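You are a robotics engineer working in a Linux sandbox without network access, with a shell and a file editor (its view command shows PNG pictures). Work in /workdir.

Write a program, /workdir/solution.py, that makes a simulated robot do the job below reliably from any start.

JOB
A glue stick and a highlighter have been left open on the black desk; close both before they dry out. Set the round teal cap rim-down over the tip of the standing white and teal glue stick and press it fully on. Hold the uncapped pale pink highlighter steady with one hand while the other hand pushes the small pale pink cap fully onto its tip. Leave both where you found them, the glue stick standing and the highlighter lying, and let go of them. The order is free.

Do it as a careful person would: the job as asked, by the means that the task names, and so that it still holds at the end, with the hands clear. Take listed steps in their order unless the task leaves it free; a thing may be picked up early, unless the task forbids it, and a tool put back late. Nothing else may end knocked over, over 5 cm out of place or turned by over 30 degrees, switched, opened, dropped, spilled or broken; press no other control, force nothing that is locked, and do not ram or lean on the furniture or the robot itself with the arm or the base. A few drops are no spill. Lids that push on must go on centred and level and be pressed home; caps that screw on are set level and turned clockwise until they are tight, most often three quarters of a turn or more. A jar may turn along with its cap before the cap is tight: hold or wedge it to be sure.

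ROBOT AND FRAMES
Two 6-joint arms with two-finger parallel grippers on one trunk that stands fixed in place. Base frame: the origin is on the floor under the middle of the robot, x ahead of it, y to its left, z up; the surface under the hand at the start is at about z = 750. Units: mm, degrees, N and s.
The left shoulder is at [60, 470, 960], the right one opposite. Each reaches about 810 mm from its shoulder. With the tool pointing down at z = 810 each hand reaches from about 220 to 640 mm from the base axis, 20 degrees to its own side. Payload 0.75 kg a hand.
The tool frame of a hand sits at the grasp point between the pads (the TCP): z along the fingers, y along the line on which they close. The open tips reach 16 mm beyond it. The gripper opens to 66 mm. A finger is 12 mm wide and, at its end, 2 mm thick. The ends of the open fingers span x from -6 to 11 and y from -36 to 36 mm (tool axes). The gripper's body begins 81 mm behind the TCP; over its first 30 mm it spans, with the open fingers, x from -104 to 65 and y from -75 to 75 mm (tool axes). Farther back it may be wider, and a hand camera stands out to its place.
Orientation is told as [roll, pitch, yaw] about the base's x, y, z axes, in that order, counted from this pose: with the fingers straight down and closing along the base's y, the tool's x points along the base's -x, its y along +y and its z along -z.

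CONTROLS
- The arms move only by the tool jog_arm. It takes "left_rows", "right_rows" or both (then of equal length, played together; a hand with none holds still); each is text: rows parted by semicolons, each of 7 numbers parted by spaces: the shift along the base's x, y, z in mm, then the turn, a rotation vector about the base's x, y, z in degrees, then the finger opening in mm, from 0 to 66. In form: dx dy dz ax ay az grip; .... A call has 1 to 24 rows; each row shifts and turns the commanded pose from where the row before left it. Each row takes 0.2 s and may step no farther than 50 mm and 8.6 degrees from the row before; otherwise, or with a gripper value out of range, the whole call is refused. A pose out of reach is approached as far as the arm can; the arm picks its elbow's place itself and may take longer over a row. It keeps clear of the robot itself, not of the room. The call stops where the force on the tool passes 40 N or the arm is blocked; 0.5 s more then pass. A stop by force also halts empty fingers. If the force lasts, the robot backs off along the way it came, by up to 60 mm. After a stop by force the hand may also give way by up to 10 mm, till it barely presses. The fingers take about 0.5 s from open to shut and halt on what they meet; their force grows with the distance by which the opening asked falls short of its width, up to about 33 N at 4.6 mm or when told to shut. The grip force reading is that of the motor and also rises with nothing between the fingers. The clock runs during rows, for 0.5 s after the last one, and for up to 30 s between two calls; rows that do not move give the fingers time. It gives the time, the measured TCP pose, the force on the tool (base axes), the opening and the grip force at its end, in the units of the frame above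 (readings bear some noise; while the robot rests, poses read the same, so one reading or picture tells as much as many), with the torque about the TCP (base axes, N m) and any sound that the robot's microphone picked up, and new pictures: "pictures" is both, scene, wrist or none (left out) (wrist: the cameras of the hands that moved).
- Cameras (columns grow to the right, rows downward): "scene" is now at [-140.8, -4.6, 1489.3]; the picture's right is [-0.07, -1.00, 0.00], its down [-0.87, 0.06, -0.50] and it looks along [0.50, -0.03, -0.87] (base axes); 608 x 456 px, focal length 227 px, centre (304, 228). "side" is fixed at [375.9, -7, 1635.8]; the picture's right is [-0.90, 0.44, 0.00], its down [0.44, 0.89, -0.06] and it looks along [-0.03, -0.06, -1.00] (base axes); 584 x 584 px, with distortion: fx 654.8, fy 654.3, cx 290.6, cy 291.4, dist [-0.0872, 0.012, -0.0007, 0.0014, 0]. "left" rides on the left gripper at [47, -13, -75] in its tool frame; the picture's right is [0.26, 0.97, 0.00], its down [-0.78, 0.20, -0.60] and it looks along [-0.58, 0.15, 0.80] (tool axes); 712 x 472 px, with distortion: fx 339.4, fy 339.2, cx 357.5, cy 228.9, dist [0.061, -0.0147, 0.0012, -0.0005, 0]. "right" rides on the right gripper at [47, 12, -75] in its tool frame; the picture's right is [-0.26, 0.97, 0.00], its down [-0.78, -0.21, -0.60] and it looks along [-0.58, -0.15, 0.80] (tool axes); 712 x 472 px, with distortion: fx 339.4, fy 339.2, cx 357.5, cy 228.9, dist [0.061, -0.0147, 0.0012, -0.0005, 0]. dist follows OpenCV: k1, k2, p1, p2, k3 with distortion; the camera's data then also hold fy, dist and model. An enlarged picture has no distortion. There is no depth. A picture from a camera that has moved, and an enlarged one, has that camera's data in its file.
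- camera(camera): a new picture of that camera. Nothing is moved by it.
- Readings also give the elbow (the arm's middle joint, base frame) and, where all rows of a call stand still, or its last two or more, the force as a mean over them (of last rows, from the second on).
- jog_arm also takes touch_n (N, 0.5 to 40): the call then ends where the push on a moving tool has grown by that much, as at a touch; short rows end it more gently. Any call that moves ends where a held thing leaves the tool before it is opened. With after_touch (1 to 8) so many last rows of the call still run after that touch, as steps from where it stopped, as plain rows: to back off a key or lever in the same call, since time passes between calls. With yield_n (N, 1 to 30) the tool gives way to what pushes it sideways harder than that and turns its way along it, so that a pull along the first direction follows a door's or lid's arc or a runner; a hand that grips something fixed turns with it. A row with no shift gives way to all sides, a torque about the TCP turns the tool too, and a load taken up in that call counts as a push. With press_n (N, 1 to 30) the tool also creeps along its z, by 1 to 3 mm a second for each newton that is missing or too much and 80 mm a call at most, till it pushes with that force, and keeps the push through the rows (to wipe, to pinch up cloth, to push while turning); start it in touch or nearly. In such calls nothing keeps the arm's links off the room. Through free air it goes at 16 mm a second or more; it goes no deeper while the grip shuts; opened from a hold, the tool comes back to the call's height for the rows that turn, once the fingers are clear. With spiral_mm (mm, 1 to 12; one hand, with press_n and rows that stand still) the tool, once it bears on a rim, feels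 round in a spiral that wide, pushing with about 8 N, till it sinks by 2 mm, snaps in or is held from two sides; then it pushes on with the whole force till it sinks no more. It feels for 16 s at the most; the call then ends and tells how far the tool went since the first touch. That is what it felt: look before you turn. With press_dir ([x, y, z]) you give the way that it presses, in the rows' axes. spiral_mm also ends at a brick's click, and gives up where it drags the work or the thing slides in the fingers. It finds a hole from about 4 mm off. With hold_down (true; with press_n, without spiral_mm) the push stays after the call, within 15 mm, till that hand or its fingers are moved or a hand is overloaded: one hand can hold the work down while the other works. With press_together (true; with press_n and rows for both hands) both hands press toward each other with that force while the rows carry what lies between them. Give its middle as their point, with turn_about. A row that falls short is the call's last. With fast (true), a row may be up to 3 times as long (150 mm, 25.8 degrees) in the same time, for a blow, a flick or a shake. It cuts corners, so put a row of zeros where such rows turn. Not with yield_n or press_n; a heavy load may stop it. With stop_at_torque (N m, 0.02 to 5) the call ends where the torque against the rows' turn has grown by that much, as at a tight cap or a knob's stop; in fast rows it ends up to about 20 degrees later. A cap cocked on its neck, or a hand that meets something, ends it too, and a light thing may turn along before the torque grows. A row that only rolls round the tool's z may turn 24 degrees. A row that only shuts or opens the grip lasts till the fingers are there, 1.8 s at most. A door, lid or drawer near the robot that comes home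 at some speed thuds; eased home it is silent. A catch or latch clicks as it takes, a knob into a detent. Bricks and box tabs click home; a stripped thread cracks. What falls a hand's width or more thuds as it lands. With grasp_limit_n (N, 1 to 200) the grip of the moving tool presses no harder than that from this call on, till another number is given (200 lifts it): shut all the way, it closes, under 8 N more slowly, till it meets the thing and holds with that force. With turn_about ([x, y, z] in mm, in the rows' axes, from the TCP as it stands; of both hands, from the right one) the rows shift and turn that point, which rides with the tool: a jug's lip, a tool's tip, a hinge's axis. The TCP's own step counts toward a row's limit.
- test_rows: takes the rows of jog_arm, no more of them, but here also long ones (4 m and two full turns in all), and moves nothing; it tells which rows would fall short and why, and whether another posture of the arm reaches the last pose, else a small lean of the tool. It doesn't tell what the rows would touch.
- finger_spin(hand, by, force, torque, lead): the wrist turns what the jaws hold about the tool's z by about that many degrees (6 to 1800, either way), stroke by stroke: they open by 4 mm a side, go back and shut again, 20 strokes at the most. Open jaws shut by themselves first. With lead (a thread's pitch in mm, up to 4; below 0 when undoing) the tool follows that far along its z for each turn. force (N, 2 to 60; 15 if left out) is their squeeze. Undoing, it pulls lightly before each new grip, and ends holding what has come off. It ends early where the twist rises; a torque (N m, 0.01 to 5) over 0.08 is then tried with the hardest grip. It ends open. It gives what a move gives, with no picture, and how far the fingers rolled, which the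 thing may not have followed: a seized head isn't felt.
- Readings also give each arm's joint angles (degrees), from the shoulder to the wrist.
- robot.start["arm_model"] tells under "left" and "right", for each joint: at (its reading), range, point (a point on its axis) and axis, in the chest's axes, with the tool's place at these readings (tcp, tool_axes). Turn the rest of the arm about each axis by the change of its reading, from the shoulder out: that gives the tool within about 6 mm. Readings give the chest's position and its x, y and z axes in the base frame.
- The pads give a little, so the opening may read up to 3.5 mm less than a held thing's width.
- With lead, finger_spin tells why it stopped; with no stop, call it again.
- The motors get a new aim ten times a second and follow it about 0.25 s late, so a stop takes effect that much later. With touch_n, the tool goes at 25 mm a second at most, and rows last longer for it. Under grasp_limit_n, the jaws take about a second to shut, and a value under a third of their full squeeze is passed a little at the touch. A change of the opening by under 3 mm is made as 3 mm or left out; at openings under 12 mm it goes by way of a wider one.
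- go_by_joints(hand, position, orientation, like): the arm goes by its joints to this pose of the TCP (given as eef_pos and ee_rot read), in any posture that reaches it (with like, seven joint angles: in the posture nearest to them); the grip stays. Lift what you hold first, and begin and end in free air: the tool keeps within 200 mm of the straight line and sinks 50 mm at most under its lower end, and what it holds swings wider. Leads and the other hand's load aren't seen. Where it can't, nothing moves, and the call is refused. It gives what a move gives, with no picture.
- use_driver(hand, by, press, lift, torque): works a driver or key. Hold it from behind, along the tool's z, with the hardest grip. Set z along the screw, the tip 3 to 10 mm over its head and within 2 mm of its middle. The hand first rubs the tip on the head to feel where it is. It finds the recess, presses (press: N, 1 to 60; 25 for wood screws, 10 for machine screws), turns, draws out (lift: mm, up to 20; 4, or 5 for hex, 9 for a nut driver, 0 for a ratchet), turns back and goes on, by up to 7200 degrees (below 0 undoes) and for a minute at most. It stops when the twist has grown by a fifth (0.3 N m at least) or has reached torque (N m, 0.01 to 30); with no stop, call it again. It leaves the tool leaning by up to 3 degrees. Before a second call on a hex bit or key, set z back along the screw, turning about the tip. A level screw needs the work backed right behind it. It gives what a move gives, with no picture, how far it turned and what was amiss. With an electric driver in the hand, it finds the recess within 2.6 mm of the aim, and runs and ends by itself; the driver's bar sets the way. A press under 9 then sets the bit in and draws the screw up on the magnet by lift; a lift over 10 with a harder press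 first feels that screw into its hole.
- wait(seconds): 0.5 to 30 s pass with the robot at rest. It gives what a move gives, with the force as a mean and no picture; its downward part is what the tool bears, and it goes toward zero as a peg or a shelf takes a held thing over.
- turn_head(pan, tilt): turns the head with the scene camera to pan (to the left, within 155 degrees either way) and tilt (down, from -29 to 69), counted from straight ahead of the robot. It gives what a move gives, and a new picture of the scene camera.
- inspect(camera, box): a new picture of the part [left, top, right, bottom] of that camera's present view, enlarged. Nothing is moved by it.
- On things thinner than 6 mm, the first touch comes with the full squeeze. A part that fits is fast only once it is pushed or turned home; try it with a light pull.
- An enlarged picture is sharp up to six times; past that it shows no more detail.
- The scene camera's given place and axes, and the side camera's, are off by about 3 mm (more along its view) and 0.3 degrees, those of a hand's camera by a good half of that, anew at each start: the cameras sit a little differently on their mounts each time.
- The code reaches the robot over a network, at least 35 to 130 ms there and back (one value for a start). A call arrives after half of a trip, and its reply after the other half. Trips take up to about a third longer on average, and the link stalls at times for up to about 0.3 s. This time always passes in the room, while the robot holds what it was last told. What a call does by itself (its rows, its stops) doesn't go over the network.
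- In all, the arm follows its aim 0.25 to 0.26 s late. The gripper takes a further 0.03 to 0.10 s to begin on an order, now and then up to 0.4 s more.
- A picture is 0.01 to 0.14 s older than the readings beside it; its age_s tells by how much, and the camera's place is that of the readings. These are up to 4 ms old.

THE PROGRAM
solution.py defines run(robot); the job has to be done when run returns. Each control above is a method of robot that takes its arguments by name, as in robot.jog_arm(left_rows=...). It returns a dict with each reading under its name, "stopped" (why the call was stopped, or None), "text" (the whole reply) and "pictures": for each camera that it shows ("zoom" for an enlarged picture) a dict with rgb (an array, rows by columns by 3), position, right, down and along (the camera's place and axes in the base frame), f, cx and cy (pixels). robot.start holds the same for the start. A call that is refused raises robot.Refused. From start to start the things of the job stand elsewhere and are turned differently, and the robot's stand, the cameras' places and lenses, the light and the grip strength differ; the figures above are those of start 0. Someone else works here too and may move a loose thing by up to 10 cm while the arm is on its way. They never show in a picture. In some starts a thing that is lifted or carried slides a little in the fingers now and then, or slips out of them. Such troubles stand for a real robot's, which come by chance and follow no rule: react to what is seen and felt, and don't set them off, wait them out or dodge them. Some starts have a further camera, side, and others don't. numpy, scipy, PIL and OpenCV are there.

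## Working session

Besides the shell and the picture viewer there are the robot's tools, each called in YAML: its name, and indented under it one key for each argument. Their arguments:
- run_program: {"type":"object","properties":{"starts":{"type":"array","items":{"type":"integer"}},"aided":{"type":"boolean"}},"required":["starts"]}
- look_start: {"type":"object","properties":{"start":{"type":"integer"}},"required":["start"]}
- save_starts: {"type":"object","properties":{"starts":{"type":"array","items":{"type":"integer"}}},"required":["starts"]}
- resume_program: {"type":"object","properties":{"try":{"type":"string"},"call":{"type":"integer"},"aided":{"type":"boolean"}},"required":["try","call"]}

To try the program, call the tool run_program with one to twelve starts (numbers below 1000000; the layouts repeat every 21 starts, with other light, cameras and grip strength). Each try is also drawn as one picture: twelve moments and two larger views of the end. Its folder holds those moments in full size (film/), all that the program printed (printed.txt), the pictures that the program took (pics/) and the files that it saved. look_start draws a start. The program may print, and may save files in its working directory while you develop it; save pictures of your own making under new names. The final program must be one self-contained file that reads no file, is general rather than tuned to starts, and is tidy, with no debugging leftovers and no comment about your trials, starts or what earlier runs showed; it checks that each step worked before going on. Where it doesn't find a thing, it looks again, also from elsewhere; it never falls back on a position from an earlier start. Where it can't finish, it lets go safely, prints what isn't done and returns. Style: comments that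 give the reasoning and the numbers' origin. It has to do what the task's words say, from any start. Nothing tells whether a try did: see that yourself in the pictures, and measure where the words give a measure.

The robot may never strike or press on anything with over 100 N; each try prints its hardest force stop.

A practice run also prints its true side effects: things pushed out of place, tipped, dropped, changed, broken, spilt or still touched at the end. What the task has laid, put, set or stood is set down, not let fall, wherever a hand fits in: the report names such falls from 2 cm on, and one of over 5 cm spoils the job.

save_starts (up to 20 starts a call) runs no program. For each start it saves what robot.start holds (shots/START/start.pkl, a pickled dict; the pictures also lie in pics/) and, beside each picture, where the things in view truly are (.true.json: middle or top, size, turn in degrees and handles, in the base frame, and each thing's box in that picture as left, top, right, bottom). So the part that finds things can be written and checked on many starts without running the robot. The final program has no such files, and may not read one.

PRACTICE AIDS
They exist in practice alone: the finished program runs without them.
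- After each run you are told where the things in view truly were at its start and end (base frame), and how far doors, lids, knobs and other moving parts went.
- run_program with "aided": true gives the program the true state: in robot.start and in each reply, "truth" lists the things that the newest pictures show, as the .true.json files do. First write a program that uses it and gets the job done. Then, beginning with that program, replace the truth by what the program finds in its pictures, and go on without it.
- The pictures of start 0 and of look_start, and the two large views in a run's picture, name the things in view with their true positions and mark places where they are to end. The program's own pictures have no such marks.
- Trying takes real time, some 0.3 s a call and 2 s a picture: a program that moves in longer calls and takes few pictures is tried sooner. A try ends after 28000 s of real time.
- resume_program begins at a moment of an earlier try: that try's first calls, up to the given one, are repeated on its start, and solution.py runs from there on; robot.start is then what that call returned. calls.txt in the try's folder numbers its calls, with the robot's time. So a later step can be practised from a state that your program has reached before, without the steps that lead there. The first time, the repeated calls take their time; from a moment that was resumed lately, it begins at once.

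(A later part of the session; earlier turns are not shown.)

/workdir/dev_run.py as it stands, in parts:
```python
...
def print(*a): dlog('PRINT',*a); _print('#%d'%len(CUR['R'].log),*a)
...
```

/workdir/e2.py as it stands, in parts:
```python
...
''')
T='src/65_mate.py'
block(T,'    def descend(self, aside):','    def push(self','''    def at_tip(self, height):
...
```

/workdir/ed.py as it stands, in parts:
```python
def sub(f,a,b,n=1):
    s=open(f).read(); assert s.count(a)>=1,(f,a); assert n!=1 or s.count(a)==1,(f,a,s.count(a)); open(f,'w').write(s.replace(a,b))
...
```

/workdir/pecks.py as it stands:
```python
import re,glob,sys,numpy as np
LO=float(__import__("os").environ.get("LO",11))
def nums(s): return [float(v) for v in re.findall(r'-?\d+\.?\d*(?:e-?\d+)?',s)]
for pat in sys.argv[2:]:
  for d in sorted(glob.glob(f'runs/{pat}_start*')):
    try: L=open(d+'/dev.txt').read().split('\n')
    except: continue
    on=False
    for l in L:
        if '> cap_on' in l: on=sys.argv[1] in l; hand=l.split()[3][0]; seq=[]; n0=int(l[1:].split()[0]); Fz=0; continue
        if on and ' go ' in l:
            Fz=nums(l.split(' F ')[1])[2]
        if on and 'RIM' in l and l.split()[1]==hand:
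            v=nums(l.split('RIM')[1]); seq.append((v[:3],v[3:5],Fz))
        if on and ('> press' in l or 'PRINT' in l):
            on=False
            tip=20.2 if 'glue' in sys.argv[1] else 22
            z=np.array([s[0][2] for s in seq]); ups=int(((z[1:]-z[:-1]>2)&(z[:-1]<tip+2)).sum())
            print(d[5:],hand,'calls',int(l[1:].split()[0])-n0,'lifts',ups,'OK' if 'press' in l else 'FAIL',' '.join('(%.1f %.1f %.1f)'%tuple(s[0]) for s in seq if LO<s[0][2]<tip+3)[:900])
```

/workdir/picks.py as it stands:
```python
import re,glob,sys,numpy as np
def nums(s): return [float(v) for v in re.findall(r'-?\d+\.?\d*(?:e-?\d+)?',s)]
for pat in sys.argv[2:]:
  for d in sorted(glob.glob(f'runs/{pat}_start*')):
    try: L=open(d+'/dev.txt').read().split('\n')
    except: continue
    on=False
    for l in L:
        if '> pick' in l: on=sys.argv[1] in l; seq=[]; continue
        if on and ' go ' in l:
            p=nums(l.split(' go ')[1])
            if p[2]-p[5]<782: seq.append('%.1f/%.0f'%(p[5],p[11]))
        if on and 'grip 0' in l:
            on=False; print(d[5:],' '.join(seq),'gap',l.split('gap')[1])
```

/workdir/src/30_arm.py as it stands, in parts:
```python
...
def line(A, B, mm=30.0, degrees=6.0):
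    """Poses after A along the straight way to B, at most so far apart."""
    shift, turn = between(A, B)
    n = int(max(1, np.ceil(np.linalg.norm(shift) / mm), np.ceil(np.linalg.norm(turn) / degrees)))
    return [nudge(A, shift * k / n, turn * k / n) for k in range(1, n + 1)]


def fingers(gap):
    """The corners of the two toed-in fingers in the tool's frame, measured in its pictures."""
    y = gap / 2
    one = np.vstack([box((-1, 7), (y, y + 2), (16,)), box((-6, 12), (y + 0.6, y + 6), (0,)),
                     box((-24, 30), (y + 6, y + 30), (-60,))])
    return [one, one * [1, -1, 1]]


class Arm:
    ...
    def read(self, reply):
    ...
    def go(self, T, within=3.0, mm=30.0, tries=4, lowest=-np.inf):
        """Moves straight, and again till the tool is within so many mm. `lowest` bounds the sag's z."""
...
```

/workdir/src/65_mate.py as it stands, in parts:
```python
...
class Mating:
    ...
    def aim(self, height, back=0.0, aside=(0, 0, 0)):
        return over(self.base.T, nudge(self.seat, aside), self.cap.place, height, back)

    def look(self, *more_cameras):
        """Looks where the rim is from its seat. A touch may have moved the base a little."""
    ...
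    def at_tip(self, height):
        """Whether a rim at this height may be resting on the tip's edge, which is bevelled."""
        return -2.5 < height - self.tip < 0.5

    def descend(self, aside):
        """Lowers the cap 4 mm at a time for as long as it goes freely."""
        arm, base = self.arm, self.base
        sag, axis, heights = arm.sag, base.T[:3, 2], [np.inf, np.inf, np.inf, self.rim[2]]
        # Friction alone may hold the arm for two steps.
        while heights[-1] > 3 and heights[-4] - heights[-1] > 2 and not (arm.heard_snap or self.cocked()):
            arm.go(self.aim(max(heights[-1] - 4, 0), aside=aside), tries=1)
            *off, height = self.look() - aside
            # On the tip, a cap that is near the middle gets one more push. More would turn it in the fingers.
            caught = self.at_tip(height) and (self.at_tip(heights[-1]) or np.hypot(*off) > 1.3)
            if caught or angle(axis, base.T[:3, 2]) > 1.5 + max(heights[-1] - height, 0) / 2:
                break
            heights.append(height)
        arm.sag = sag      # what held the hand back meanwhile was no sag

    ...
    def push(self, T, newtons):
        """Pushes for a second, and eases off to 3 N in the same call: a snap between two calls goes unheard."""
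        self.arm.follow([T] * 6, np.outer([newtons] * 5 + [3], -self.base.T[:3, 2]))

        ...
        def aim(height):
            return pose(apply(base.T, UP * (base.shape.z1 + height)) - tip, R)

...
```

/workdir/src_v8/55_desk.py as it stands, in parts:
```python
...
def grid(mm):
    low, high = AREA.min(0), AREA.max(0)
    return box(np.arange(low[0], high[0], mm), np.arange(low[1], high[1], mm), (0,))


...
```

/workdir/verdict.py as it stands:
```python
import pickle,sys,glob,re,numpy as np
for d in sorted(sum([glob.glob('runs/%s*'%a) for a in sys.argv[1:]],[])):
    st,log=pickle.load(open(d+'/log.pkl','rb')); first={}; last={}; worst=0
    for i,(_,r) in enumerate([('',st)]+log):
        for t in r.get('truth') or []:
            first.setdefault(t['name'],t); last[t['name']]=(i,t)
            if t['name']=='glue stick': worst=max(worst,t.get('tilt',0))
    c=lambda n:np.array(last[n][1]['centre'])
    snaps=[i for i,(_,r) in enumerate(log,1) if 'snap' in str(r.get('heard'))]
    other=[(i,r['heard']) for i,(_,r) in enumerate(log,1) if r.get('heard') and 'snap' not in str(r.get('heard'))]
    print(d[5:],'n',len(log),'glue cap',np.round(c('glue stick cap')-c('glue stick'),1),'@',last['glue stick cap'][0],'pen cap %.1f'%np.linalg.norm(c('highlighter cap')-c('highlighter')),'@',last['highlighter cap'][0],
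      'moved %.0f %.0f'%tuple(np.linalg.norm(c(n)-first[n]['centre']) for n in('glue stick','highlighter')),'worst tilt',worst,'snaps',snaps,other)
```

run_program:
  starts: [70,57,61,55,62,59]
  aided: true

```text
start 70: the program ran to its end; ended at 222 s after 254 calls; force stops 0; side effects: none; picture: runs/037_start70/film.png
truly, at the start (base frame, mm): glue stick middle [396.0, -3.0, 791.0], turned -84.0 degrees; highlighter middle [258.0, -81.0, 756.0], turned -45.0 degrees; bead bracelet middle [450.0, -200.0, 755.0], turned -135.0 degrees; glue stick cap middle [417.0, 78.0, 767.0], turned -135.0 degrees; highlighter cap middle [311.0, -71.0, 768.0], turned -135.0 degrees; flower ruler middle [442.0, -266.0, 751.0], turned -134.0 degrees; review notepad middle [372.0, -305.0, 752.0], turned -134.0 degrees; reading sticker middle [504.0, -158.0, 750.0], turned -135.0 degrees; bouquet sticker middle [502.0, -242.0, 750.0], turned -135.0 degrees; library card sticker middle [542.0, -203.0, 750.0], turned -135.0 degrees; dark rose sticker middle [470.0, -349.0, 750.0], turned -135.0 degrees; blossom note pack middle [556.0, -105.0, 751.0], turned -135.0 degrees; cushion sticker middle [441.0, -387.0, 750.0], turned -135.0 degrees; book coaster middle [533.0, -347.0, 752.0], turned -135.0 degrees; chilli sticker sheet middle [296.0, -395.0, 750.0], its own corners [[275.0, -289.0, 750.0], [189.0, -377.0, 751.0], [318.0, -502.0, 750.0], [404.0, -413.0, 750.0]], 100% lying open; potion sticker middle [596.0, -221.0, 750.0], turned -135.0 degrees
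truly, at the end (base frame, mm): glue stick middle [395.0, -3.0, 791.0], turned -86.0 degrees; highlighter middle [261.0, -77.0, 756.0], turned -45.0 degrees; chilli sticker sheet middle [296.0, -395.0, 750.0], its own corners [[275.0, -289.0, 750.0], [189.0, -377.0, 751.0], [318.0, -502.0, 750.0], [404.0, -413.0, 750.0]], 100% lying open; review notepad middle [372.0, -305.0, 752.0], turned -134.0 degrees; tube cap middle [281.0, -457.0, 764.0], turned 42.0 degrees; cushion sticker middle [441.0, -387.0, 750.0], turned -135.0 degrees; flower ruler middle [442.0, -266.0, 751.0], turned -134.0 degrees; hand cream tube middle [317.0, -499.0, 760.0], turned 42.0 degrees; eye patch sachet middle [201.0, -463.0, 754.0], turned -130.0 degrees; dark rose sticker middle [470.0, -349.0, 750.0], turned -135.0 degrees; bead bracelet middle [450.0, -200.0, 755.0], turned -135.0 degrees; tweezer arm middle [468.0, -443.0, 754.0], turned to -0.0 degrees (shut 0.0, open 3.0); tweezers middle [469.0, -449.0, 751.0], turned -42.0 degrees; rose bookmark middle [459.0, -469.0, 751.0], its own corners [[415.0, -401.0, 751.0], [387.0, -431.0, 750.0], [503.0, -537.0, 750.0], [530.0, -506.0, 750.0]], 100% lying open; index tab pack middle [416.0, -520.0, 751.0], turned -136.0 degrees; bouquet sticker middle [502.0, -242.0, 750.0], turned -135.0 degrees
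truly, parts that move: tweezer arm turns from 0 (shut) to 3 (open) degrees: -0 at the start, -0 to -0 on the way, -0 at the end; ink pad lid turns from 0 (shut) to 180 (open) degrees: 180 at the start, 180 to 180 on the way, 180 at the end
real 376s cpu 55s

start 57: the program ran to its end; ended at 239 s after 238 calls; force stops 0; side effects: none; picture: runs/037_start57/film.png
truly, at the start (base frame, mm): glue stick middle [449.0, 107.0, 791.0], turned -169.0 degrees; highlighter middle [329.0, -81.0, 756.0], turned -45.0 degrees; highlighter cap middle [382.0, -71.0, 768.0], turned -135.0 degrees; glue stick cap middle [488.0, 78.0, 767.0], turned -135.0 degrees; bead bracelet middle [520.0, -200.0, 755.0], turned -135.0 degrees; review notepad middle [443.0, -305.0, 752.0], turned -134.0 degrees; reading sticker middle [574.0, -158.0, 750.0], turned -135.0 degrees; flower ruler middle [513.0, -266.0, 751.0], turned -134.0 degrees; blossom note pack middle [626.0, -105.0, 751.0], turned -135.0 degrees; bouquet sticker middle [573.0, -242.0, 750.0], turned -135.0 degrees; library card sticker middle [612.0, -203.0, 750.0], turned -135.0 degrees; chilli sticker sheet middle [367.0, -395.0, 750.0], its own corners [[345.0, -289.0, 750.0], [260.0, -377.0, 751.0], [389.0, -502.0, 750.0], [474.0, -413.0, 750.0]], 100% lying open; dark rose sticker middle [540.0, -349.0, 750.0], turned -135.0 degrees; coffee sticker middle [669.0, -146.0, 751.0], turned -135.0 degrees; cushion sticker middle [511.0, -387.0, 750.0], turned -135.0 degrees; torn sticker middle [684.0, -16.0, 750.0], turned -123.0 degrees
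truly, at the end (base frame, mm): glue stick middle [448.0, 106.0, 791.0], turned -171.0 degrees; highlighter middle [332.0, -78.0, 756.0], turned -45.0 degrees; chilli sticker sheet middle [367.0, -395.0, 750.0], its own corners [[345.0, -289.0, 750.0], [260.0, -377.0, 751.0], [389.0, -502.0, 750.0], [474.0, -413.0, 750.0]], 100% lying open; tube cap middle [351.0, -457.0, 764.0], turned 42.0 degrees; eye patch sachet middle [272.0, -463.0, 754.0], turned -130.0 degrees; review notepad middle [443.0, -305.0, 752.0], turned -134.0 degrees; hand cream tube middle [388.0, -499.0, 760.0], turned 42.0 degrees; glue stick cap middle [448.0, 106.0, 830.0], turned -142.0 degrees; cushion sticker middle [511.0, -387.0, 750.0], turned -135.0 degrees; flower ruler middle [513.0, -266.0, 751.0], turned -134.0 degrees; face mask sachet middle [216.0, -533.0, 751.0], turned -133.0 degrees; lip mask sachet middle [359.0, -549.0, 752.0], turned -134.0 degrees; dark rose sticker middle [540.0, -349.0, 750.0], turned -135.0 degrees; bead bracelet middle [520.0, -200.0, 755.0], turned -135.0 degrees; index tab pack middle [487.0, -520.0, 751.0], turned -136.0 degrees; tweezer arm middle [538.0, -443.0, 754.0], turned to -0.0 degrees (shut 0.0, open 3.0)
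truly, parts that move: tweezer arm turns from 0 (shut) to 3 (open) degrees: -0 at the start, -0 to -0 on the way, -0 at the end; ink pad lid turns from 0 (shut) to 180 (open) degrees: 180 at the start, 180 to 180 on the way, 180 at the end
real 458s cpu 126s

start 61: the program ran to its end; ended at 315 s after 328 calls; force stops 0; side effects: none; picture: runs/037_start61/film.png
truly, at the start (base frame, mm): glue stick middle [445.0, 59.0, 791.0], turned -36.0 degrees; highlighter middle [364.0, -116.0, 756.0], turned -45.0 degrees; glue stick cap middle [523.0, 42.0, 767.0], turned -135.0 degrees; highlighter cap middle [417.0, -106.0, 768.0], turned -135.0 degrees; bead bracelet middle [556.0, -236.0, 755.0], turned -135.0 degrees; review notepad middle [478.0, -340.0, 752.0], turned -134.0 degrees; flower ruler middle [548.0, -302.0, 751.0], turned -134.0 degrees; reading sticker middle [610.0, -194.0, 750.0], turned -135.0 degrees; chilli sticker sheet middle [402.0, -430.0, 750.0], its own corners [[381.0, -324.0, 750.0], [295.0, -413.0, 751.0], [424.0, -537.0, 750.0], [510.0, -448.0, 750.0]], 100% lying open; bouquet sticker middle [608.0, -277.0, 750.0], turned -135.0 degrees; blossom note pack middle [662.0, -140.0, 751.0], turned -135.0 degrees
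truly, at the end (base frame, mm): glue stick middle [441.0, 61.0, 791.0], turned -37.0 degrees; highlighter middle [365.0, -115.0, 756.0], turned -44.0 degrees; chilli sticker sheet middle [402.0, -430.0, 750.0], its own corners [[381.0, -324.0, 750.0], [295.0, -413.0, 751.0], [424.0, -537.0, 750.0], [510.0, -448.0, 750.0]], 100% lying open; tube cap middle [387.0, -492.0, 764.0], turned 42.0 degrees; eye patch sachet middle [307.0, -498.0, 754.0], turned -130.0 degrees; review notepad middle [478.0, -340.0, 752.0], turned -134.0 degrees; hand cream tube middle [424.0, -534.0, 760.0], turned 42.0 degrees; glue stick cap middle [441.0, 61.0, 830.0], turned -170.0 degrees; flower ruler middle [548.0, -302.0, 751.0], turned -134.0 degrees; face mask sachet middle [251.0, -568.0, 751.0], turned -133.0 degrees; cushion sticker middle [547.0, -422.0, 750.0], turned -135.0 degrees; bead bracelet middle [556.0, -236.0, 755.0], turned -135.0 degrees; lip mask sachet middle [394.0, -584.0, 752.0], turned -134.0 degrees; dark rose sticker middle [576.0, -384.0, 750.0], turned -135.0 degrees; highlighter cap middle [415.0, -64.0, 756.0], turned 133.0 degrees; index tab pack middle [522.0, -556.0, 751.0], turned -136.0 degrees
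truly, parts that move: tweezer arm turns from 0 (shut) to 3 (open) degrees: -0 at the start, -0 to -0 on the way, -0 at the end; ink pad lid turns from 0 (shut) to 180 (open) degrees: 180 at the start, 180 to 180 on the way, 180 at the end
#178 Beginning anew: the highlighter slipped out of the right hand.
real 506s cpu 73s

start 55: the program ran to its end; ended at 279 s after 307 calls; force stops 0; side effects: none; picture: runs/037_start55/film.png
truly, at the start (base frame, mm): glue stick middle [542.0, -9.0, 791.0], turned -37.0 degrees; highlighter middle [364.0, -116.0, 756.0], turned -45.0 degrees; highlighter cap middle [417.0, -106.0, 768.0], turned -135.0 degrees; glue stick cap middle [523.0, 42.0, 767.0], turned -135.0 degrees; bead bracelet middle [556.0, -236.0, 755.0], turned -135.0 degrees; review notepad middle [478.0, -340.0, 752.0], turned -134.0 degrees; flower ruler middle [548.0, -302.0, 751.0], turned -134.0 degrees; reading sticker middle [610.0, -194.0, 750.0], turned -135.0 degrees; chilli sticker sheet middle [402.0, -430.0, 750.0], its own corners [[381.0, -324.0, 750.0], [295.0, -413.0, 751.0], [424.0, -537.0, 750.0], [510.0, -448.0, 750.0]], 100% lying open; bouquet sticker middle [608.0, -277.0, 750.0], turned -135.0 degrees; blossom note pack middle [662.0, -140.0, 751.0], turned -135.0 degrees; library card sticker middle [648.0, -239.0, 750.0], turned -135.0 degrees; tube cap middle [387.0, -492.0, 764.0], turned 42.0 degrees; dark rose sticker middle [576.0, -384.0, 750.0], turned -135.0 degrees
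truly, at the end (base frame, mm): glue stick middle [543.0, -9.0, 791.0], turned -36.0 degrees; highlighter middle [365.0, -115.0, 756.0], turned -45.0 degrees; chilli sticker sheet middle [402.0, -430.0, 750.0], its own corners [[381.0, -324.0, 750.0], [295.0, -413.0, 751.0], [424.0, -537.0, 750.0], [510.0, -448.0, 750.0]], 100% lying open; review notepad middle [478.0, -340.0, 752.0], turned -134.0 degrees; tube cap middle [387.0, -492.0, 764.0], turned 42.0 degrees; eye patch sachet middle [307.0, -498.0, 754.0], turned -130.0 degrees; hand cream tube middle [424.0, -534.0, 760.0], turned 42.0 degrees; flower ruler middle [548.0, -302.0, 751.0], turned -134.0 degrees; cushion sticker middle [547.0, -422.0, 750.0], turned -135.0 degrees; bead bracelet middle [556.0, -236.0, 755.0], turned -135.0 degrees; face mask sachet middle [251.0, -568.0, 751.0], turned -133.0 degrees; dark rose sticker middle [576.0, -384.0, 750.0], turned -135.0 degrees; highlighter cap middle [415.0, -64.0, 756.0], turned 135.0 degrees; lip mask sachet middle [394.0, -584.0, 752.0], turned -134.0 degrees; bouquet sticker middle [608.0, -277.0, 750.0], turned -135.0 degrees; tweezer arm middle [574.0, -479.0, 754.0], turned to -0.0 degrees (shut 0.0, open 3.0)
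truly, parts that move: ink pad lid turns from 0 (shut) to 180 (open) degrees: 180 at the start, 180 to 180 on the way, 180 at the end; tweezer arm turns from 0 (shut) to 3 (open) degrees: -0 at the start, -0 to -0 on the way, -0 at the end
real 465s cpu 64s

start 62: the program ran to its end; ended at 418 s after 445 calls; force stops 0; side effects: none; picture: runs/037_start62/film.png
truly, at the start (base frame, mm): glue stick middle [439.0, 67.0, 791.0], turned 56.0 degrees; highlighter middle [364.0, -116.0, 756.0], turned -45.0 degrees; highlighter cap middle [417.0, -106.0, 768.0], turned -135.0 degrees; glue stick cap middle [523.0, 43.0, 767.0], turned -135.0 degrees; bead bracelet middle [556.0, -236.0, 755.0], turned -135.0 degrees; review notepad middle [479.0, -340.0, 752.0], turned -134.0 degrees; flower ruler middle [548.0, -302.0, 751.0], turned -134.0 degrees; reading sticker middle [610.0, -193.0, 750.0], turned -135.0 degrees; blossom note pack middle [662.0, -140.0, 751.0], turned -135.0 degrees; bouquet sticker middle [608.0, -277.0, 750.0], turned -135.0 degrees; chilli sticker sheet middle [402.0, -430.0, 750.0], its own corners [[381.0, -324.0, 750.0], [295.0, -413.0, 751.0], [424.0, -537.0, 750.0], [510.0, -448.0, 750.0]], 100% lying open; library card sticker middle [648.0, -238.0, 750.0], turned -135.0 degrees; dark rose sticker middle [576.0, -384.0, 750.0], turned -135.0 degrees; cushion sticker middle [547.0, -422.0, 750.0], turned -135.0 degrees; tube cap middle [387.0, -492.0, 764.0], turned 42.0 degrees; coffee sticker middle [705.0, -181.0, 751.0], turned -135.0 degrees
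truly, at the end (base frame, mm): glue stick middle [440.0, 68.0, 791.0], turned 55.0 degrees; highlighter middle [371.0, -118.0, 756.0], turned 134.0 degrees; chilli sticker sheet middle [402.0, -430.0, 750.0], its own corners [[381.0, -324.0, 750.0], [295.0, -413.0, 751.0], [424.0, -537.0, 750.0], [510.0, -448.0, 750.0]], 100% lying open; tube cap middle [387.0, -492.0, 764.0], turned 42.0 degrees; eye patch sachet middle [307.0, -498.0, 754.0], turned -130.0 degrees; review notepad middle [479.0, -340.0, 752.0], turned -134.0 degrees; hand cream tube middle [424.0, -534.0, 760.0], turned 42.0 degrees; glue stick cap middle [440.0, 68.0, 830.0], turned -136.0 degrees; flower ruler middle [548.0, -302.0, 751.0], turned -134.0 degrees; face mask sachet middle [251.0, -568.0, 751.0], turned -133.0 degrees; cushion sticker middle [547.0, -422.0, 750.0], turned -135.0 degrees; bead bracelet middle [556.0, -236.0, 755.0], turned -135.0 degrees; lip mask sachet middle [394.0, -584.0, 752.0], turned -134.0 degrees; dark rose sticker middle [576.0, -384.0, 750.0], turned -135.0 degrees; highlighter cap middle [422.0, -68.0, 756.0], turned 131.0 degrees; index tab pack middle [522.0, -556.0, 751.0], turned -136.0 degrees
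truly, parts that move: tweezer arm turns from 0 (shut) to 3 (open) degrees: -0 at the start, -0 to -0 on the way, -0 at the end
#256 Beginning anew: the highlighter slipped out of the right hand.
real 655s cpu 95s

start 59: the program ran to its end; ended at 304 s after 309 calls; force stops 0; side effects: none; picture: runs/037_start59/film.png
truly, at the start (base frame, mm): glue stick middle [358.0, 13.0, 791.0], turned 108.0 degrees; highlighter middle [329.0, -81.0, 756.0], turned -45.0 degrees; glue stick cap middle [488.0, 78.0, 767.0], turned -135.0 degrees; highlighter cap middle [382.0, -71.0, 768.0], turned -135.0 degrees; review notepad middle [443.0, -305.0, 752.0], turned -134.0 degrees; blossom note pack middle [626.0, -105.0, 751.0], turned -135.0 degrees; bead bracelet middle [520.0, -200.0, 755.0], turned -135.0 degrees; torn sticker middle [684.0, -16.0, 750.0], turned -123.0 degrees; flower ruler middle [513.0, -266.0, 751.0], turned -134.0 degrees; chilli sticker sheet middle [367.0, -395.0, 750.0], its own corners [[345.0, -289.0, 750.0], [260.0, -377.0, 751.0], [389.0, -502.0, 750.0], [474.0, -413.0, 750.0]], 100% lying open; reading sticker middle [574.0, -158.0, 750.0], turned -135.0 degrees
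truly, at the end (base frame, mm): glue stick middle [359.0, 12.0, 791.0], turned 108.0 degrees; highlighter middle [332.0, -77.0, 756.0], turned -45.0 degrees; chilli sticker sheet middle [367.0, -395.0, 750.0], its own corners [[345.0, -289.0, 750.0], [260.0, -377.0, 751.0], [389.0, -502.0, 750.0], [474.0, -413.0, 750.0]], 100% lying open; tube cap middle [351.0, -457.0, 764.0], turned 42.0 degrees; eye patch sachet middle [272.0, -463.0, 754.0], turned -130.0 degrees; review notepad middle [443.0, -305.0, 752.0], turned -134.0 degrees; hand cream tube middle [388.0, -499.0, 760.0], turned 42.0 degrees; cushion sticker middle [511.0, -387.0, 750.0], turned -135.0 degrees; flower ruler middle [513.0, -266.0, 751.0], turned -134.0 degrees; face mask sachet middle [216.0, -533.0, 751.0], turned -133.0 degrees; lip mask sachet middle [359.0, -549.0, 752.0], turned -134.0 degrees; dark rose sticker middle [540.0, -349.0, 750.0], turned -135.0 degrees; bead bracelet middle [520.0, -200.0, 755.0], turned -135.0 degrees; index tab pack middle [487.0, -520.0, 751.0], turned -136.0 degrees; tweezer arm middle [538.0, -443.0, 754.0], turned to -0.0 degrees (shut 0.0, open 3.0); glue stick cap middle [359.0, 12.0, 830.0], turned -147.0 degrees
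truly, parts that move: tweezer arm turns from 0 (shut) to 3 (open) degrees: -0 at the start, -0 to -0 on the way, -0 at the end; ink pad lid turns from 0 (shut) to 180 (open) degrees: 180 at the start, 180 to 180 on the way, 180 at the end
real 506s cpu 90s
```

```bash
cd /workdir && python3 verdict.py 037; python3 pecks.py glue 037 | cut -c1-700; grep -c COCKED runs/037*/dev.txt; python3 picks.py highlighter 037
```

```text
037_start55 n 307 glue cap [ 0.  0. 39.] @ 302 pen cap 71.4 @ 307 moved 1 1 worst tilt 3 snaps [179, 277] []
037_start57 n 238 glue cap [ 0.  0. 39.] @ 238 pen cap 70.7 @ 233 moved 1 4 worst tilt 2 snaps [98, 208] []
037_start59 n 309 glue cap [ 0.  0. 39.] @ 309 pen cap 72.1 @ 304 moved 1 5 worst tilt 1 snaps [99, 276] []
037_start61 n 328 glue cap [ 0.  0. 39.] @ 328 pen cap 71.4 @ 328 moved 4 1 worst tilt 1 snaps [121, 299] []
037_start62 n 445 glue cap [ 0.  0. 39.] @ 445 pen cap 71.4 @ 445 moved 1 7 worst tilt 4 snaps [198, 413] []
037_start70 n 254 glue cap [ 0.  0. 39.] @ 249 pen cap 71.4 @ 249 moved 1 5 worst tilt 3 snaps [107, 222] []
037_start55 l calls 141 lifts 9 OK (-0.6 1.2 21.7) (-0.8 1.5 19.4) (-2.0 0.1 20.5) (-0.2 -1.6 20.3) (-0.5 0.2 22.1) (1.1 -0.2 18.8) (-0.4 1.1 19.6) (-1.4 0.7 19.5) (-0.9 0.5 20.6) (-0.4 -0.3 19.5) (-0.4 1.8 21.7) (-0.8 -0.1 19.2) (0.4 -0.9 18.5) (1.4 -0.6 22.2) (0.5 -0.5 19.6) (1.4 -1.2 19.3) (-0.3 0.1 19.6) (-0.6 0.4 19.7) (-0.5 0.7 20.5) (-0.3 0.2 19.4) (-0.7 0.3 17.1) (-0.0 0.6 11.8)
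037_start57 r calls 56 lifts 2 OK (-0.3 -1.3 19.7) (0.2 0.4 18.9) (-0.7 0.5 22.2) (-0.7 0.9 20.4) (0.4 1.0 19.8) (0.2 0.0 19.8) (0.4 1.0 14.8)
037_start59 l calls 61 lifts 2 OK (0.8 0.2 20.5) (1.0 -0.2 20.1) (0.4 0.6 21.2) (1.7 -1.9 20.0) (-0.3 -0.6 21.8) (0.0 0.6 17.3) (0.5 0.0 12.9)
037_start61 l calls 79 lifts 3 OK (-1.5 0.5 20.2) (-1.1 -0.8 21.1) (-0.7 -0.8 20.1) (-0.5 -0.8 20.1) (-2.7 -0.4 21.4) (1.4 -1.0 20.5) (0.5 -0.1 20.6) (0.1 -0.1 16.9)
037_start62 r calls 157 lifts 11 OK (-1.8 -1.9 21.6) (0.0 -0.1 18.7) (0.2 0.5 18.2) (0.6 -1.0 19.9) (1.1 0.4 19.7) (-1.6 -1.0 20.0) (0.4 0.3 20.6) (0.7 1.4 20.0) (-0.0 0.3 22.0) (0.6 0.9 20.1) (0.7 1.3 20.1) (-0.6 -1.3 20.0) (0.9 0.9 22.6) (0.1 1.4 20.0) (-0.6 -2.2 20.3) (-0.9 -1.3 20.6) (-0.9 -1.8 19.9) (0.2 0.9 19.6) (0.5 0.7 22.2) (-0.8 0.3 18.9) (0.0 0.7 14.7)
037_start70 l calls 75 lifts 3 OK (-0.0 -0.1 22.7) (-0.7 0.4 19.7) (-0.3 0.1 19.5) (2.6 -2.3 22.4) (1.0 -1.4 20.1) (-0.9 -0.1 23.0) (-0.9 0.3 19.5) (0.5 -0.3 18.9) (-0.7 0.0 20.8) (-0.5 0.6 15.3)
runs/037_start55/dev.txt:0
runs/037_start57/dev.txt:0
runs/037_start59/dev.txt:0
runs/037_start61/dev.txt:0
runs/037_start62/dev.txt:0
runs/037_start70/dev.txt:0
037_start55 -0.7/5 gap  10.8 32.9
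037_start57 1.4/5 0.1/5 gap  10.7 32.0
037_start59 -3.6/5 -0.3/-2 0.0/-6 gap  10.9 33.0
037_start61 0.0/6 gap  10.9 30.0
037_start61 1.0/5 gap  10.9 29.3
037_start62 -3.7/5 -1.2/-0 gap  10.9 33.2
037_start62 -1.7/4 -3.4/3 -0.3/4 gap  10.9 33.4
037_start62 -0.7/6 gap  10.9 32.8
037_start70 -3.0/6 -1.0/-5 -0.8/-7 gap  11.0 31.1
```

```bash
cd /workdir && cat > bias.py <<'EOF'
import re,glob,sys,numpy as np
np.set_printoptions(precision=2,suppress=True,linewidth=200)
def nums(s): return [float(v) for v in re.findall(r'-?\d+\.?\d*(?:e-?\d+)?',s)]
IN=[];ST=[];OK=[];HI=[]
for d in sorted(glob.glob('runs/03[0-9]_start*')+glob.glob('runs/02[5-9]_start*')):
    try: L=open(d+'/dev.txt').read().split('\n')
    except: continue
    on=False
    for l in L:
        if '> cap_on' in l: on='glue' in l; hand=l.split()[3][0]; seq=[]; M=None; continue
        if on and ' go ' in l and 'rim' in l and M is None:
            r=np.array(nums(l.split('rim')[1])[:2])
            if np.linalg.norm(r)>12: f=-r/np.linalg.norm(r); M=np.array([f,[-f[1],f[0]]])*[[1],[1 if hand=='l' else -1]]
        if on and 'RIM' in l and l.split()[1]==hand and M is not None:
            v=nums(l.split('RIM')[1]); seq.append(np.r_[M@v[:2],v[2],M@v[3:5]])
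        if on and ('> press' in l or 'PRINT' in l):
            on=False
            if not seq: continue
            S=np.array(seq); z=S[:,2]
            IN+=list(S[(z>2)&(z<15)])
            for i in range(len(S)-1):
                if 17.7<z[i]<20.7:
                    (OK if z[i+1:].max()<17.7 else ST).append(S[i])
IN,ST,OK=map(np.array,(IN,ST,OK))
for n,X in (('inside',IN),('stuck',ST),('last before in',OK)): print(n,len(X),'mean',X.mean(0),'sd',X.std(0))
for lo,hi in ((17.7,18.5),(18.5,19),(19,19.5),(19.5,20),(20,20.7)):
    X=ST[(ST[:,2]>=lo)&(ST[:,2]<hi)]; print(lo,len(X),X.mean(0),X.std(0),'n ok',((OK[:,2]>=lo)&(OK[:,2]<hi)).sum())
import matplotlib; matplotlib.use('Agg'); import matplotlib.pyplot as plt
f,a=plt.subplots(1,3,figsize=(15,5))
a[0].scatter(ST[:,0],ST[:,1],c=ST[:,2],s=14); a[0].scatter(OK[:,0],OK[:,1],c='r',marker='x'); a[1].scatter(IN[:,0],IN[:,1],s=8)
a[2].scatter(ST[:,3],ST[:,4],s=8); a[2].scatter(OK[:,3],OK[:,4],c='r',marker='x')
for x in a[:2]: x.set_xlim(-3,3); x.set_ylim(-3,3); x.grid()
a[2].set_xlim(-6,6); a[2].set_ylim(-6,6); a[2].grid()
f.savefig('my/bias.png',dpi=80)
EOF
python3 bias.py
```

```text
inside 138 mean [-0.43 -0.05  8.42 -0.09  0.  ] sd [0.89 0.56 3.65 1.23 0.27]
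stuck 433 mean [ 0.41 -0.04 19.6  -0.33 -0.01] sd [1.29 0.72 0.59 1.25 0.33]
last before in 36 mean [-0.22 -0.04 18.99 -0.06  0.03] sd [0.61 0.42 0.67 0.34 0.16]
17.7 18 [ 1.04  0.02 18.26 -0.97 -0.11] [0.72 0.37 0.16 0.32 0.39] n ok 7
18.5 52 [ 0.59 -0.02 18.74 -0.36  0.  ] [0.96 0.5  0.14 2.73 0.51] n ok 11
19 82 [ 0.48 -0.13 19.2  -0.41  0.05] [1.15 0.6  0.14 1.38 0.39] n ok 11
19.5 153 [ 0.45  0.06 19.72 -0.3  -0.01] [1.33 0.74 0.13 0.81 0.28] n ok 3
20 128 [ 0.15 -0.11 20.24 -0.2  -0.05] [1.45 0.85 0.2  0.39 0.2 ] n ok 4Traceback (most recent call last):
  File "/workdir/bias.py", line 28, in <module>
    import matplotlib; matplotlib.use('Agg'); import matplotlib.pyplot as plt
    ^^^^^^^^^^^^^^^^^
ModuleNotFoundError: No module named 'matplotlib'
```

```bash
cd /workdir && sed -i '/^import matplotlib/,$d' bias.py && cat >> bias.py <<'EOF'
import cv2
im=np.full((600,1200,3),255,np.uint8)
def P(p,k): return (int(300+600*k+p[0]*90),int(300-p[1]*90))
for k in (0,1):
    for g in range(-3,4): cv2.line(im,P((g,-3),k),P((g,3),k),(200,200,200) if g else (0,0,0)); cv2.line(im,P((-3,g),k),P((3,g),k),(200,200,200) if g else (0,0,0))
rng=np.random.default_rng(0)
for s in ST: t=np.clip((s[2]-18)/2.3,0,1); cv2.circle(im,P(s[:2]+rng.normal(0,.03,2),0),3,(int(255*t),int(200*(1-t)),0),-1)
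for s in OK: cv2.drawMarker(im,P(s,0),(0,0,255),cv2.MARKER_TILTED_CROSS,10,2)
for s in IN: cv2.circle(im,P(s,1),3,(0,0,0) if s[2]>8 else (0,0,255),-1)
cv2.imwrite('my/bias.png',im)
EOF
python3 bias.py >/dev/null
```

```text
(no output)
```

View /workdir/my/bias.png

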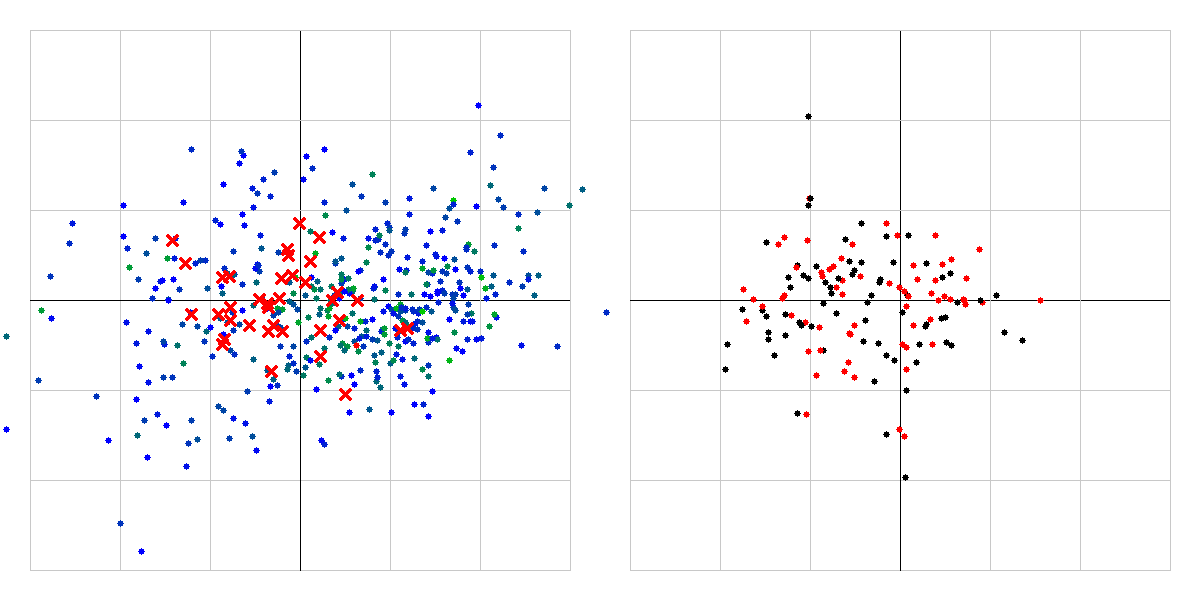

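```bash
cd /workdir && cat > bias2.py <<'EOF'
import re,glob,sys,numpy as np
np.set_printoptions(precision=2,suppress=True,linewidth=200)
def nums(s): return [float(v) for v in re.findall(r'-?\d+\.?\d*(?:e-?\d+)?',s)]
G={}
for d in sorted(sum((glob.glob(f'runs/{p}_start*') for p in sys.argv[1:]),[])):
    try: L=open(d+'/dev.txt').read().split('\n')
    except: continue
    on=False
    for l in L:
        if '> cap_on' in l: on='glue' in l; hand=l.split()[3][0]; seq=[]; M=None; continue
        if on and ' go ' in l and 'rim' in l:
            r=np.array(nums(l.split('rim')[1])[:3]); p=nums(l.split(' go ')[1])
            if M is None and np.linalg.norm(r[:2])>12: f=-r[:2]/np.linalg.norm(r[:2]); M=np.array([f,[-f[1],f[0]]])*[[1],[1 if hand=='l' else -1]]
            last=(r,p[5],p[11])
        if on and 'RIM' in l and l.split()[1]==hand and M is not None:
            v=nums(l.split('RIM')[1]); seq.append(np.r_[M@v[:2],v[2],M@last[0][:2],last[0][2]-last[1],last[2]])
        if on and ('> press' in l or 'PRINT' in l):
            on=False
            if not seq: continue
            S=np.array(seq); z=S[:,2]; k=0
            for i in range(1,len(S)):
                step=abs(S[i,5]-(z[i-1]-4))<0.35
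                if z[i]>20.7: k=0; G.setdefault('free step' if step else 'free align',[]).append(S[i])
                elif z[i]>17.7 and z[i-1]>17.7:
                    k+=1; res='in' if z[i+1:].max(initial=0)<17.7 else 'stuck'
                    if step: G.setdefault(f'band {min(k,3)} {res}',[]).append(S[i])
                elif z[i-1]>17.7 and z[i]<17.7: G.setdefault('entered after %d'%min(k,2),[]).append(S[i])
for n,X in sorted(G.items()): X=np.array(X); print('%-18s'%n,len(X),'seen',X.mean(0)[:3],'sd',X.std(0)[:2],'pred',X.mean(0)[3:5],X.std(0)[3:5],'Fz %.1f'%X[:,6].mean())
EOF
python3 bias2.py '02[5-9]' '03[0-9]'
```

```text
band 1 in          27 seen [-0.33  0.02 19.06] sd [0.55 0.39] pred [0.01 0.08] [0.94 0.65] Fz 4.6
band 1 stuck       130 seen [-0.23 -0.05 19.92] sd [1.33 0.91] pred [0.19 0.08] [1.32 0.87] Fz 4.8
band 2 in          6 seen [ 0.4  -0.13 18.63] sd [0.45 0.41] pred [1.65 0.09] [0.87 0.62] Fz 6.0
band 2 stuck       112 seen [ 0.59 -0.03 19.55] sd [1.09 0.62] pred [1.23 0.07] [1.13 0.73] Fz 7.1
band 3 in          2 seen [ 1.19 -1.64 19.3 ] sd [0.68 0.59] pred [ 2.21 -1.29] [0.87 1.13] Fz 8.8
band 3 stuck       167 seen [ 0.99  0.01 19.34] sd [0.94 0.55] pred [1.59 0.11] [0.97 0.81] Fz 8.5
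entered after 0    16 seen [-0.61 -0.12 15.89] sd [0.48 0.6 ] pred [-0.54 -0.16] [0.74 0.88] Fz 4.0
entered after 1    28 seen [-0.45  0.07 14.34] sd [0.69 0.49] pred [-0.26  0.17] [0.83 0.78] Fz 5.0
entered after 2    12 seen [-0.01 -0.16 15.02] sd [0.87 0.31] pred [0.7  0.13] [1.58 0.64] Fz 5.0
free align         346 seen [-0.29 -0.22 25.33] sd [1.61 1.08] pred [-0.17 -0.1 ] [1.39 0.85] Fz -2.9
free step          215 seen [ 0.47 -0.13 24.24] sd [1.32 0.95] pred [ 0.78 -0.03] [1.33 0.91] Fz 3.8
```

```bash
cd /workdir && cat > e3.py <<'EOF'
from ed import *
T='src/65_mate.py'
sub(T,'''            arm.go(self.aim(max(heights[-1] - 4, 0), aside=aside), tries=1)
            *off, height = self.look() - aside
            # On the tip, a cap that is near the middle gets one more push. More would turn it in the fingers.
            caught = self.at_tip(height) and (self.at_tip(heights[-1]) or np.hypot(*off) > 1.3)
''','''            resting_on = self.at_tip(heights[-1])      # pushing, the soft arm gives way forward by 1.5 mm
            arm.go(self.aim(max(heights[-1] - 4, 0), 1.5 * resting_on, aside), tries=1)
            *off, height = self.look() - aside
            # On the tip, a cap that is near the middle gets one more push. More would turn it in the fingers.
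            caught = self.at_tip(height) and (resting_on or np.hypot(*off) > 1.8)
''')
EOF
python3 e3.py && sed -i 's/^DROPS=0/DROPS=1/' dev_run.py && ./build.sh dev_run.py && sed -i 's/^DROPS=1/DROPS=0/' dev_run.py; W=230 ./benchall.sh tl 0 2 3 5 7 9 12 13 15 20
```

```text
1718 solution.py
0 [514  -8] h308 | l:teal@135 r:teal@60 on[494 -74] e117 l:pink@41 r:high@98 on[435 -50] e80 | glue 24 pick high 3 lower | top 195 77s 
2 [489  43] h242 | r:teal@60 on[569 -66] e96 l:pink@41 r:high@98 on[470 -50] e74 | pink 11 pick high 16 pick | top 195 63s 
3 [444  -1] h220 | r:teal@60 on[465 -105] e127 l:pink@41 r:high@98 on[400 -85] e75 | glue 17 pick high 17 pick | top 206 9s 
5 [495 145] h272 | l:teal@90 l:teal@60 on[469  8] e109 l:pink@25 r:high@98 on[400 -15] e71 | high 19 travel | top 195 77s 
7 [394  57] h276 | l:teal@105 l:teal@60 on[395 -2] e119 l:pink@25 r:high@98 on[330 -15] e71 | glue 21 pick high 20 travel | top 235 64s 
9 [523 105] h304 | l:teal@105 r:teal@60 on[530 -21] e98 l:pink@25 r:high@98 on[470 20] e67 | glue 21 lower high 19 travel | top 235 75s 
12 [522  77] h291 | l:teal@120 l:teal@60 on[391 69] e132 l:pink@25 r:high@98 on[400 -15] e71 | high 18 travel | top 215 71s 
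13 [575  14] h178 | l:pink@41 r:high@98 on[470 -50] e74 | high 15 pick | top 215 243s ['no way take the teal cap.', 'Not done: the glue stick is not closed.']
15 [465  21] h304 | r:teal@60 on[447 106] e70 l:pink@25 r:high@98 on[435 55] e83 | high 20 pick | top 195 75s 
20 [529  54] h167 | l:teal@75 l:teal@60 on[439 67] e125 l:pink@41 r:high@98 on[470 20] e90 | glue 11 pick high 18 pick | top 235 72s 
```

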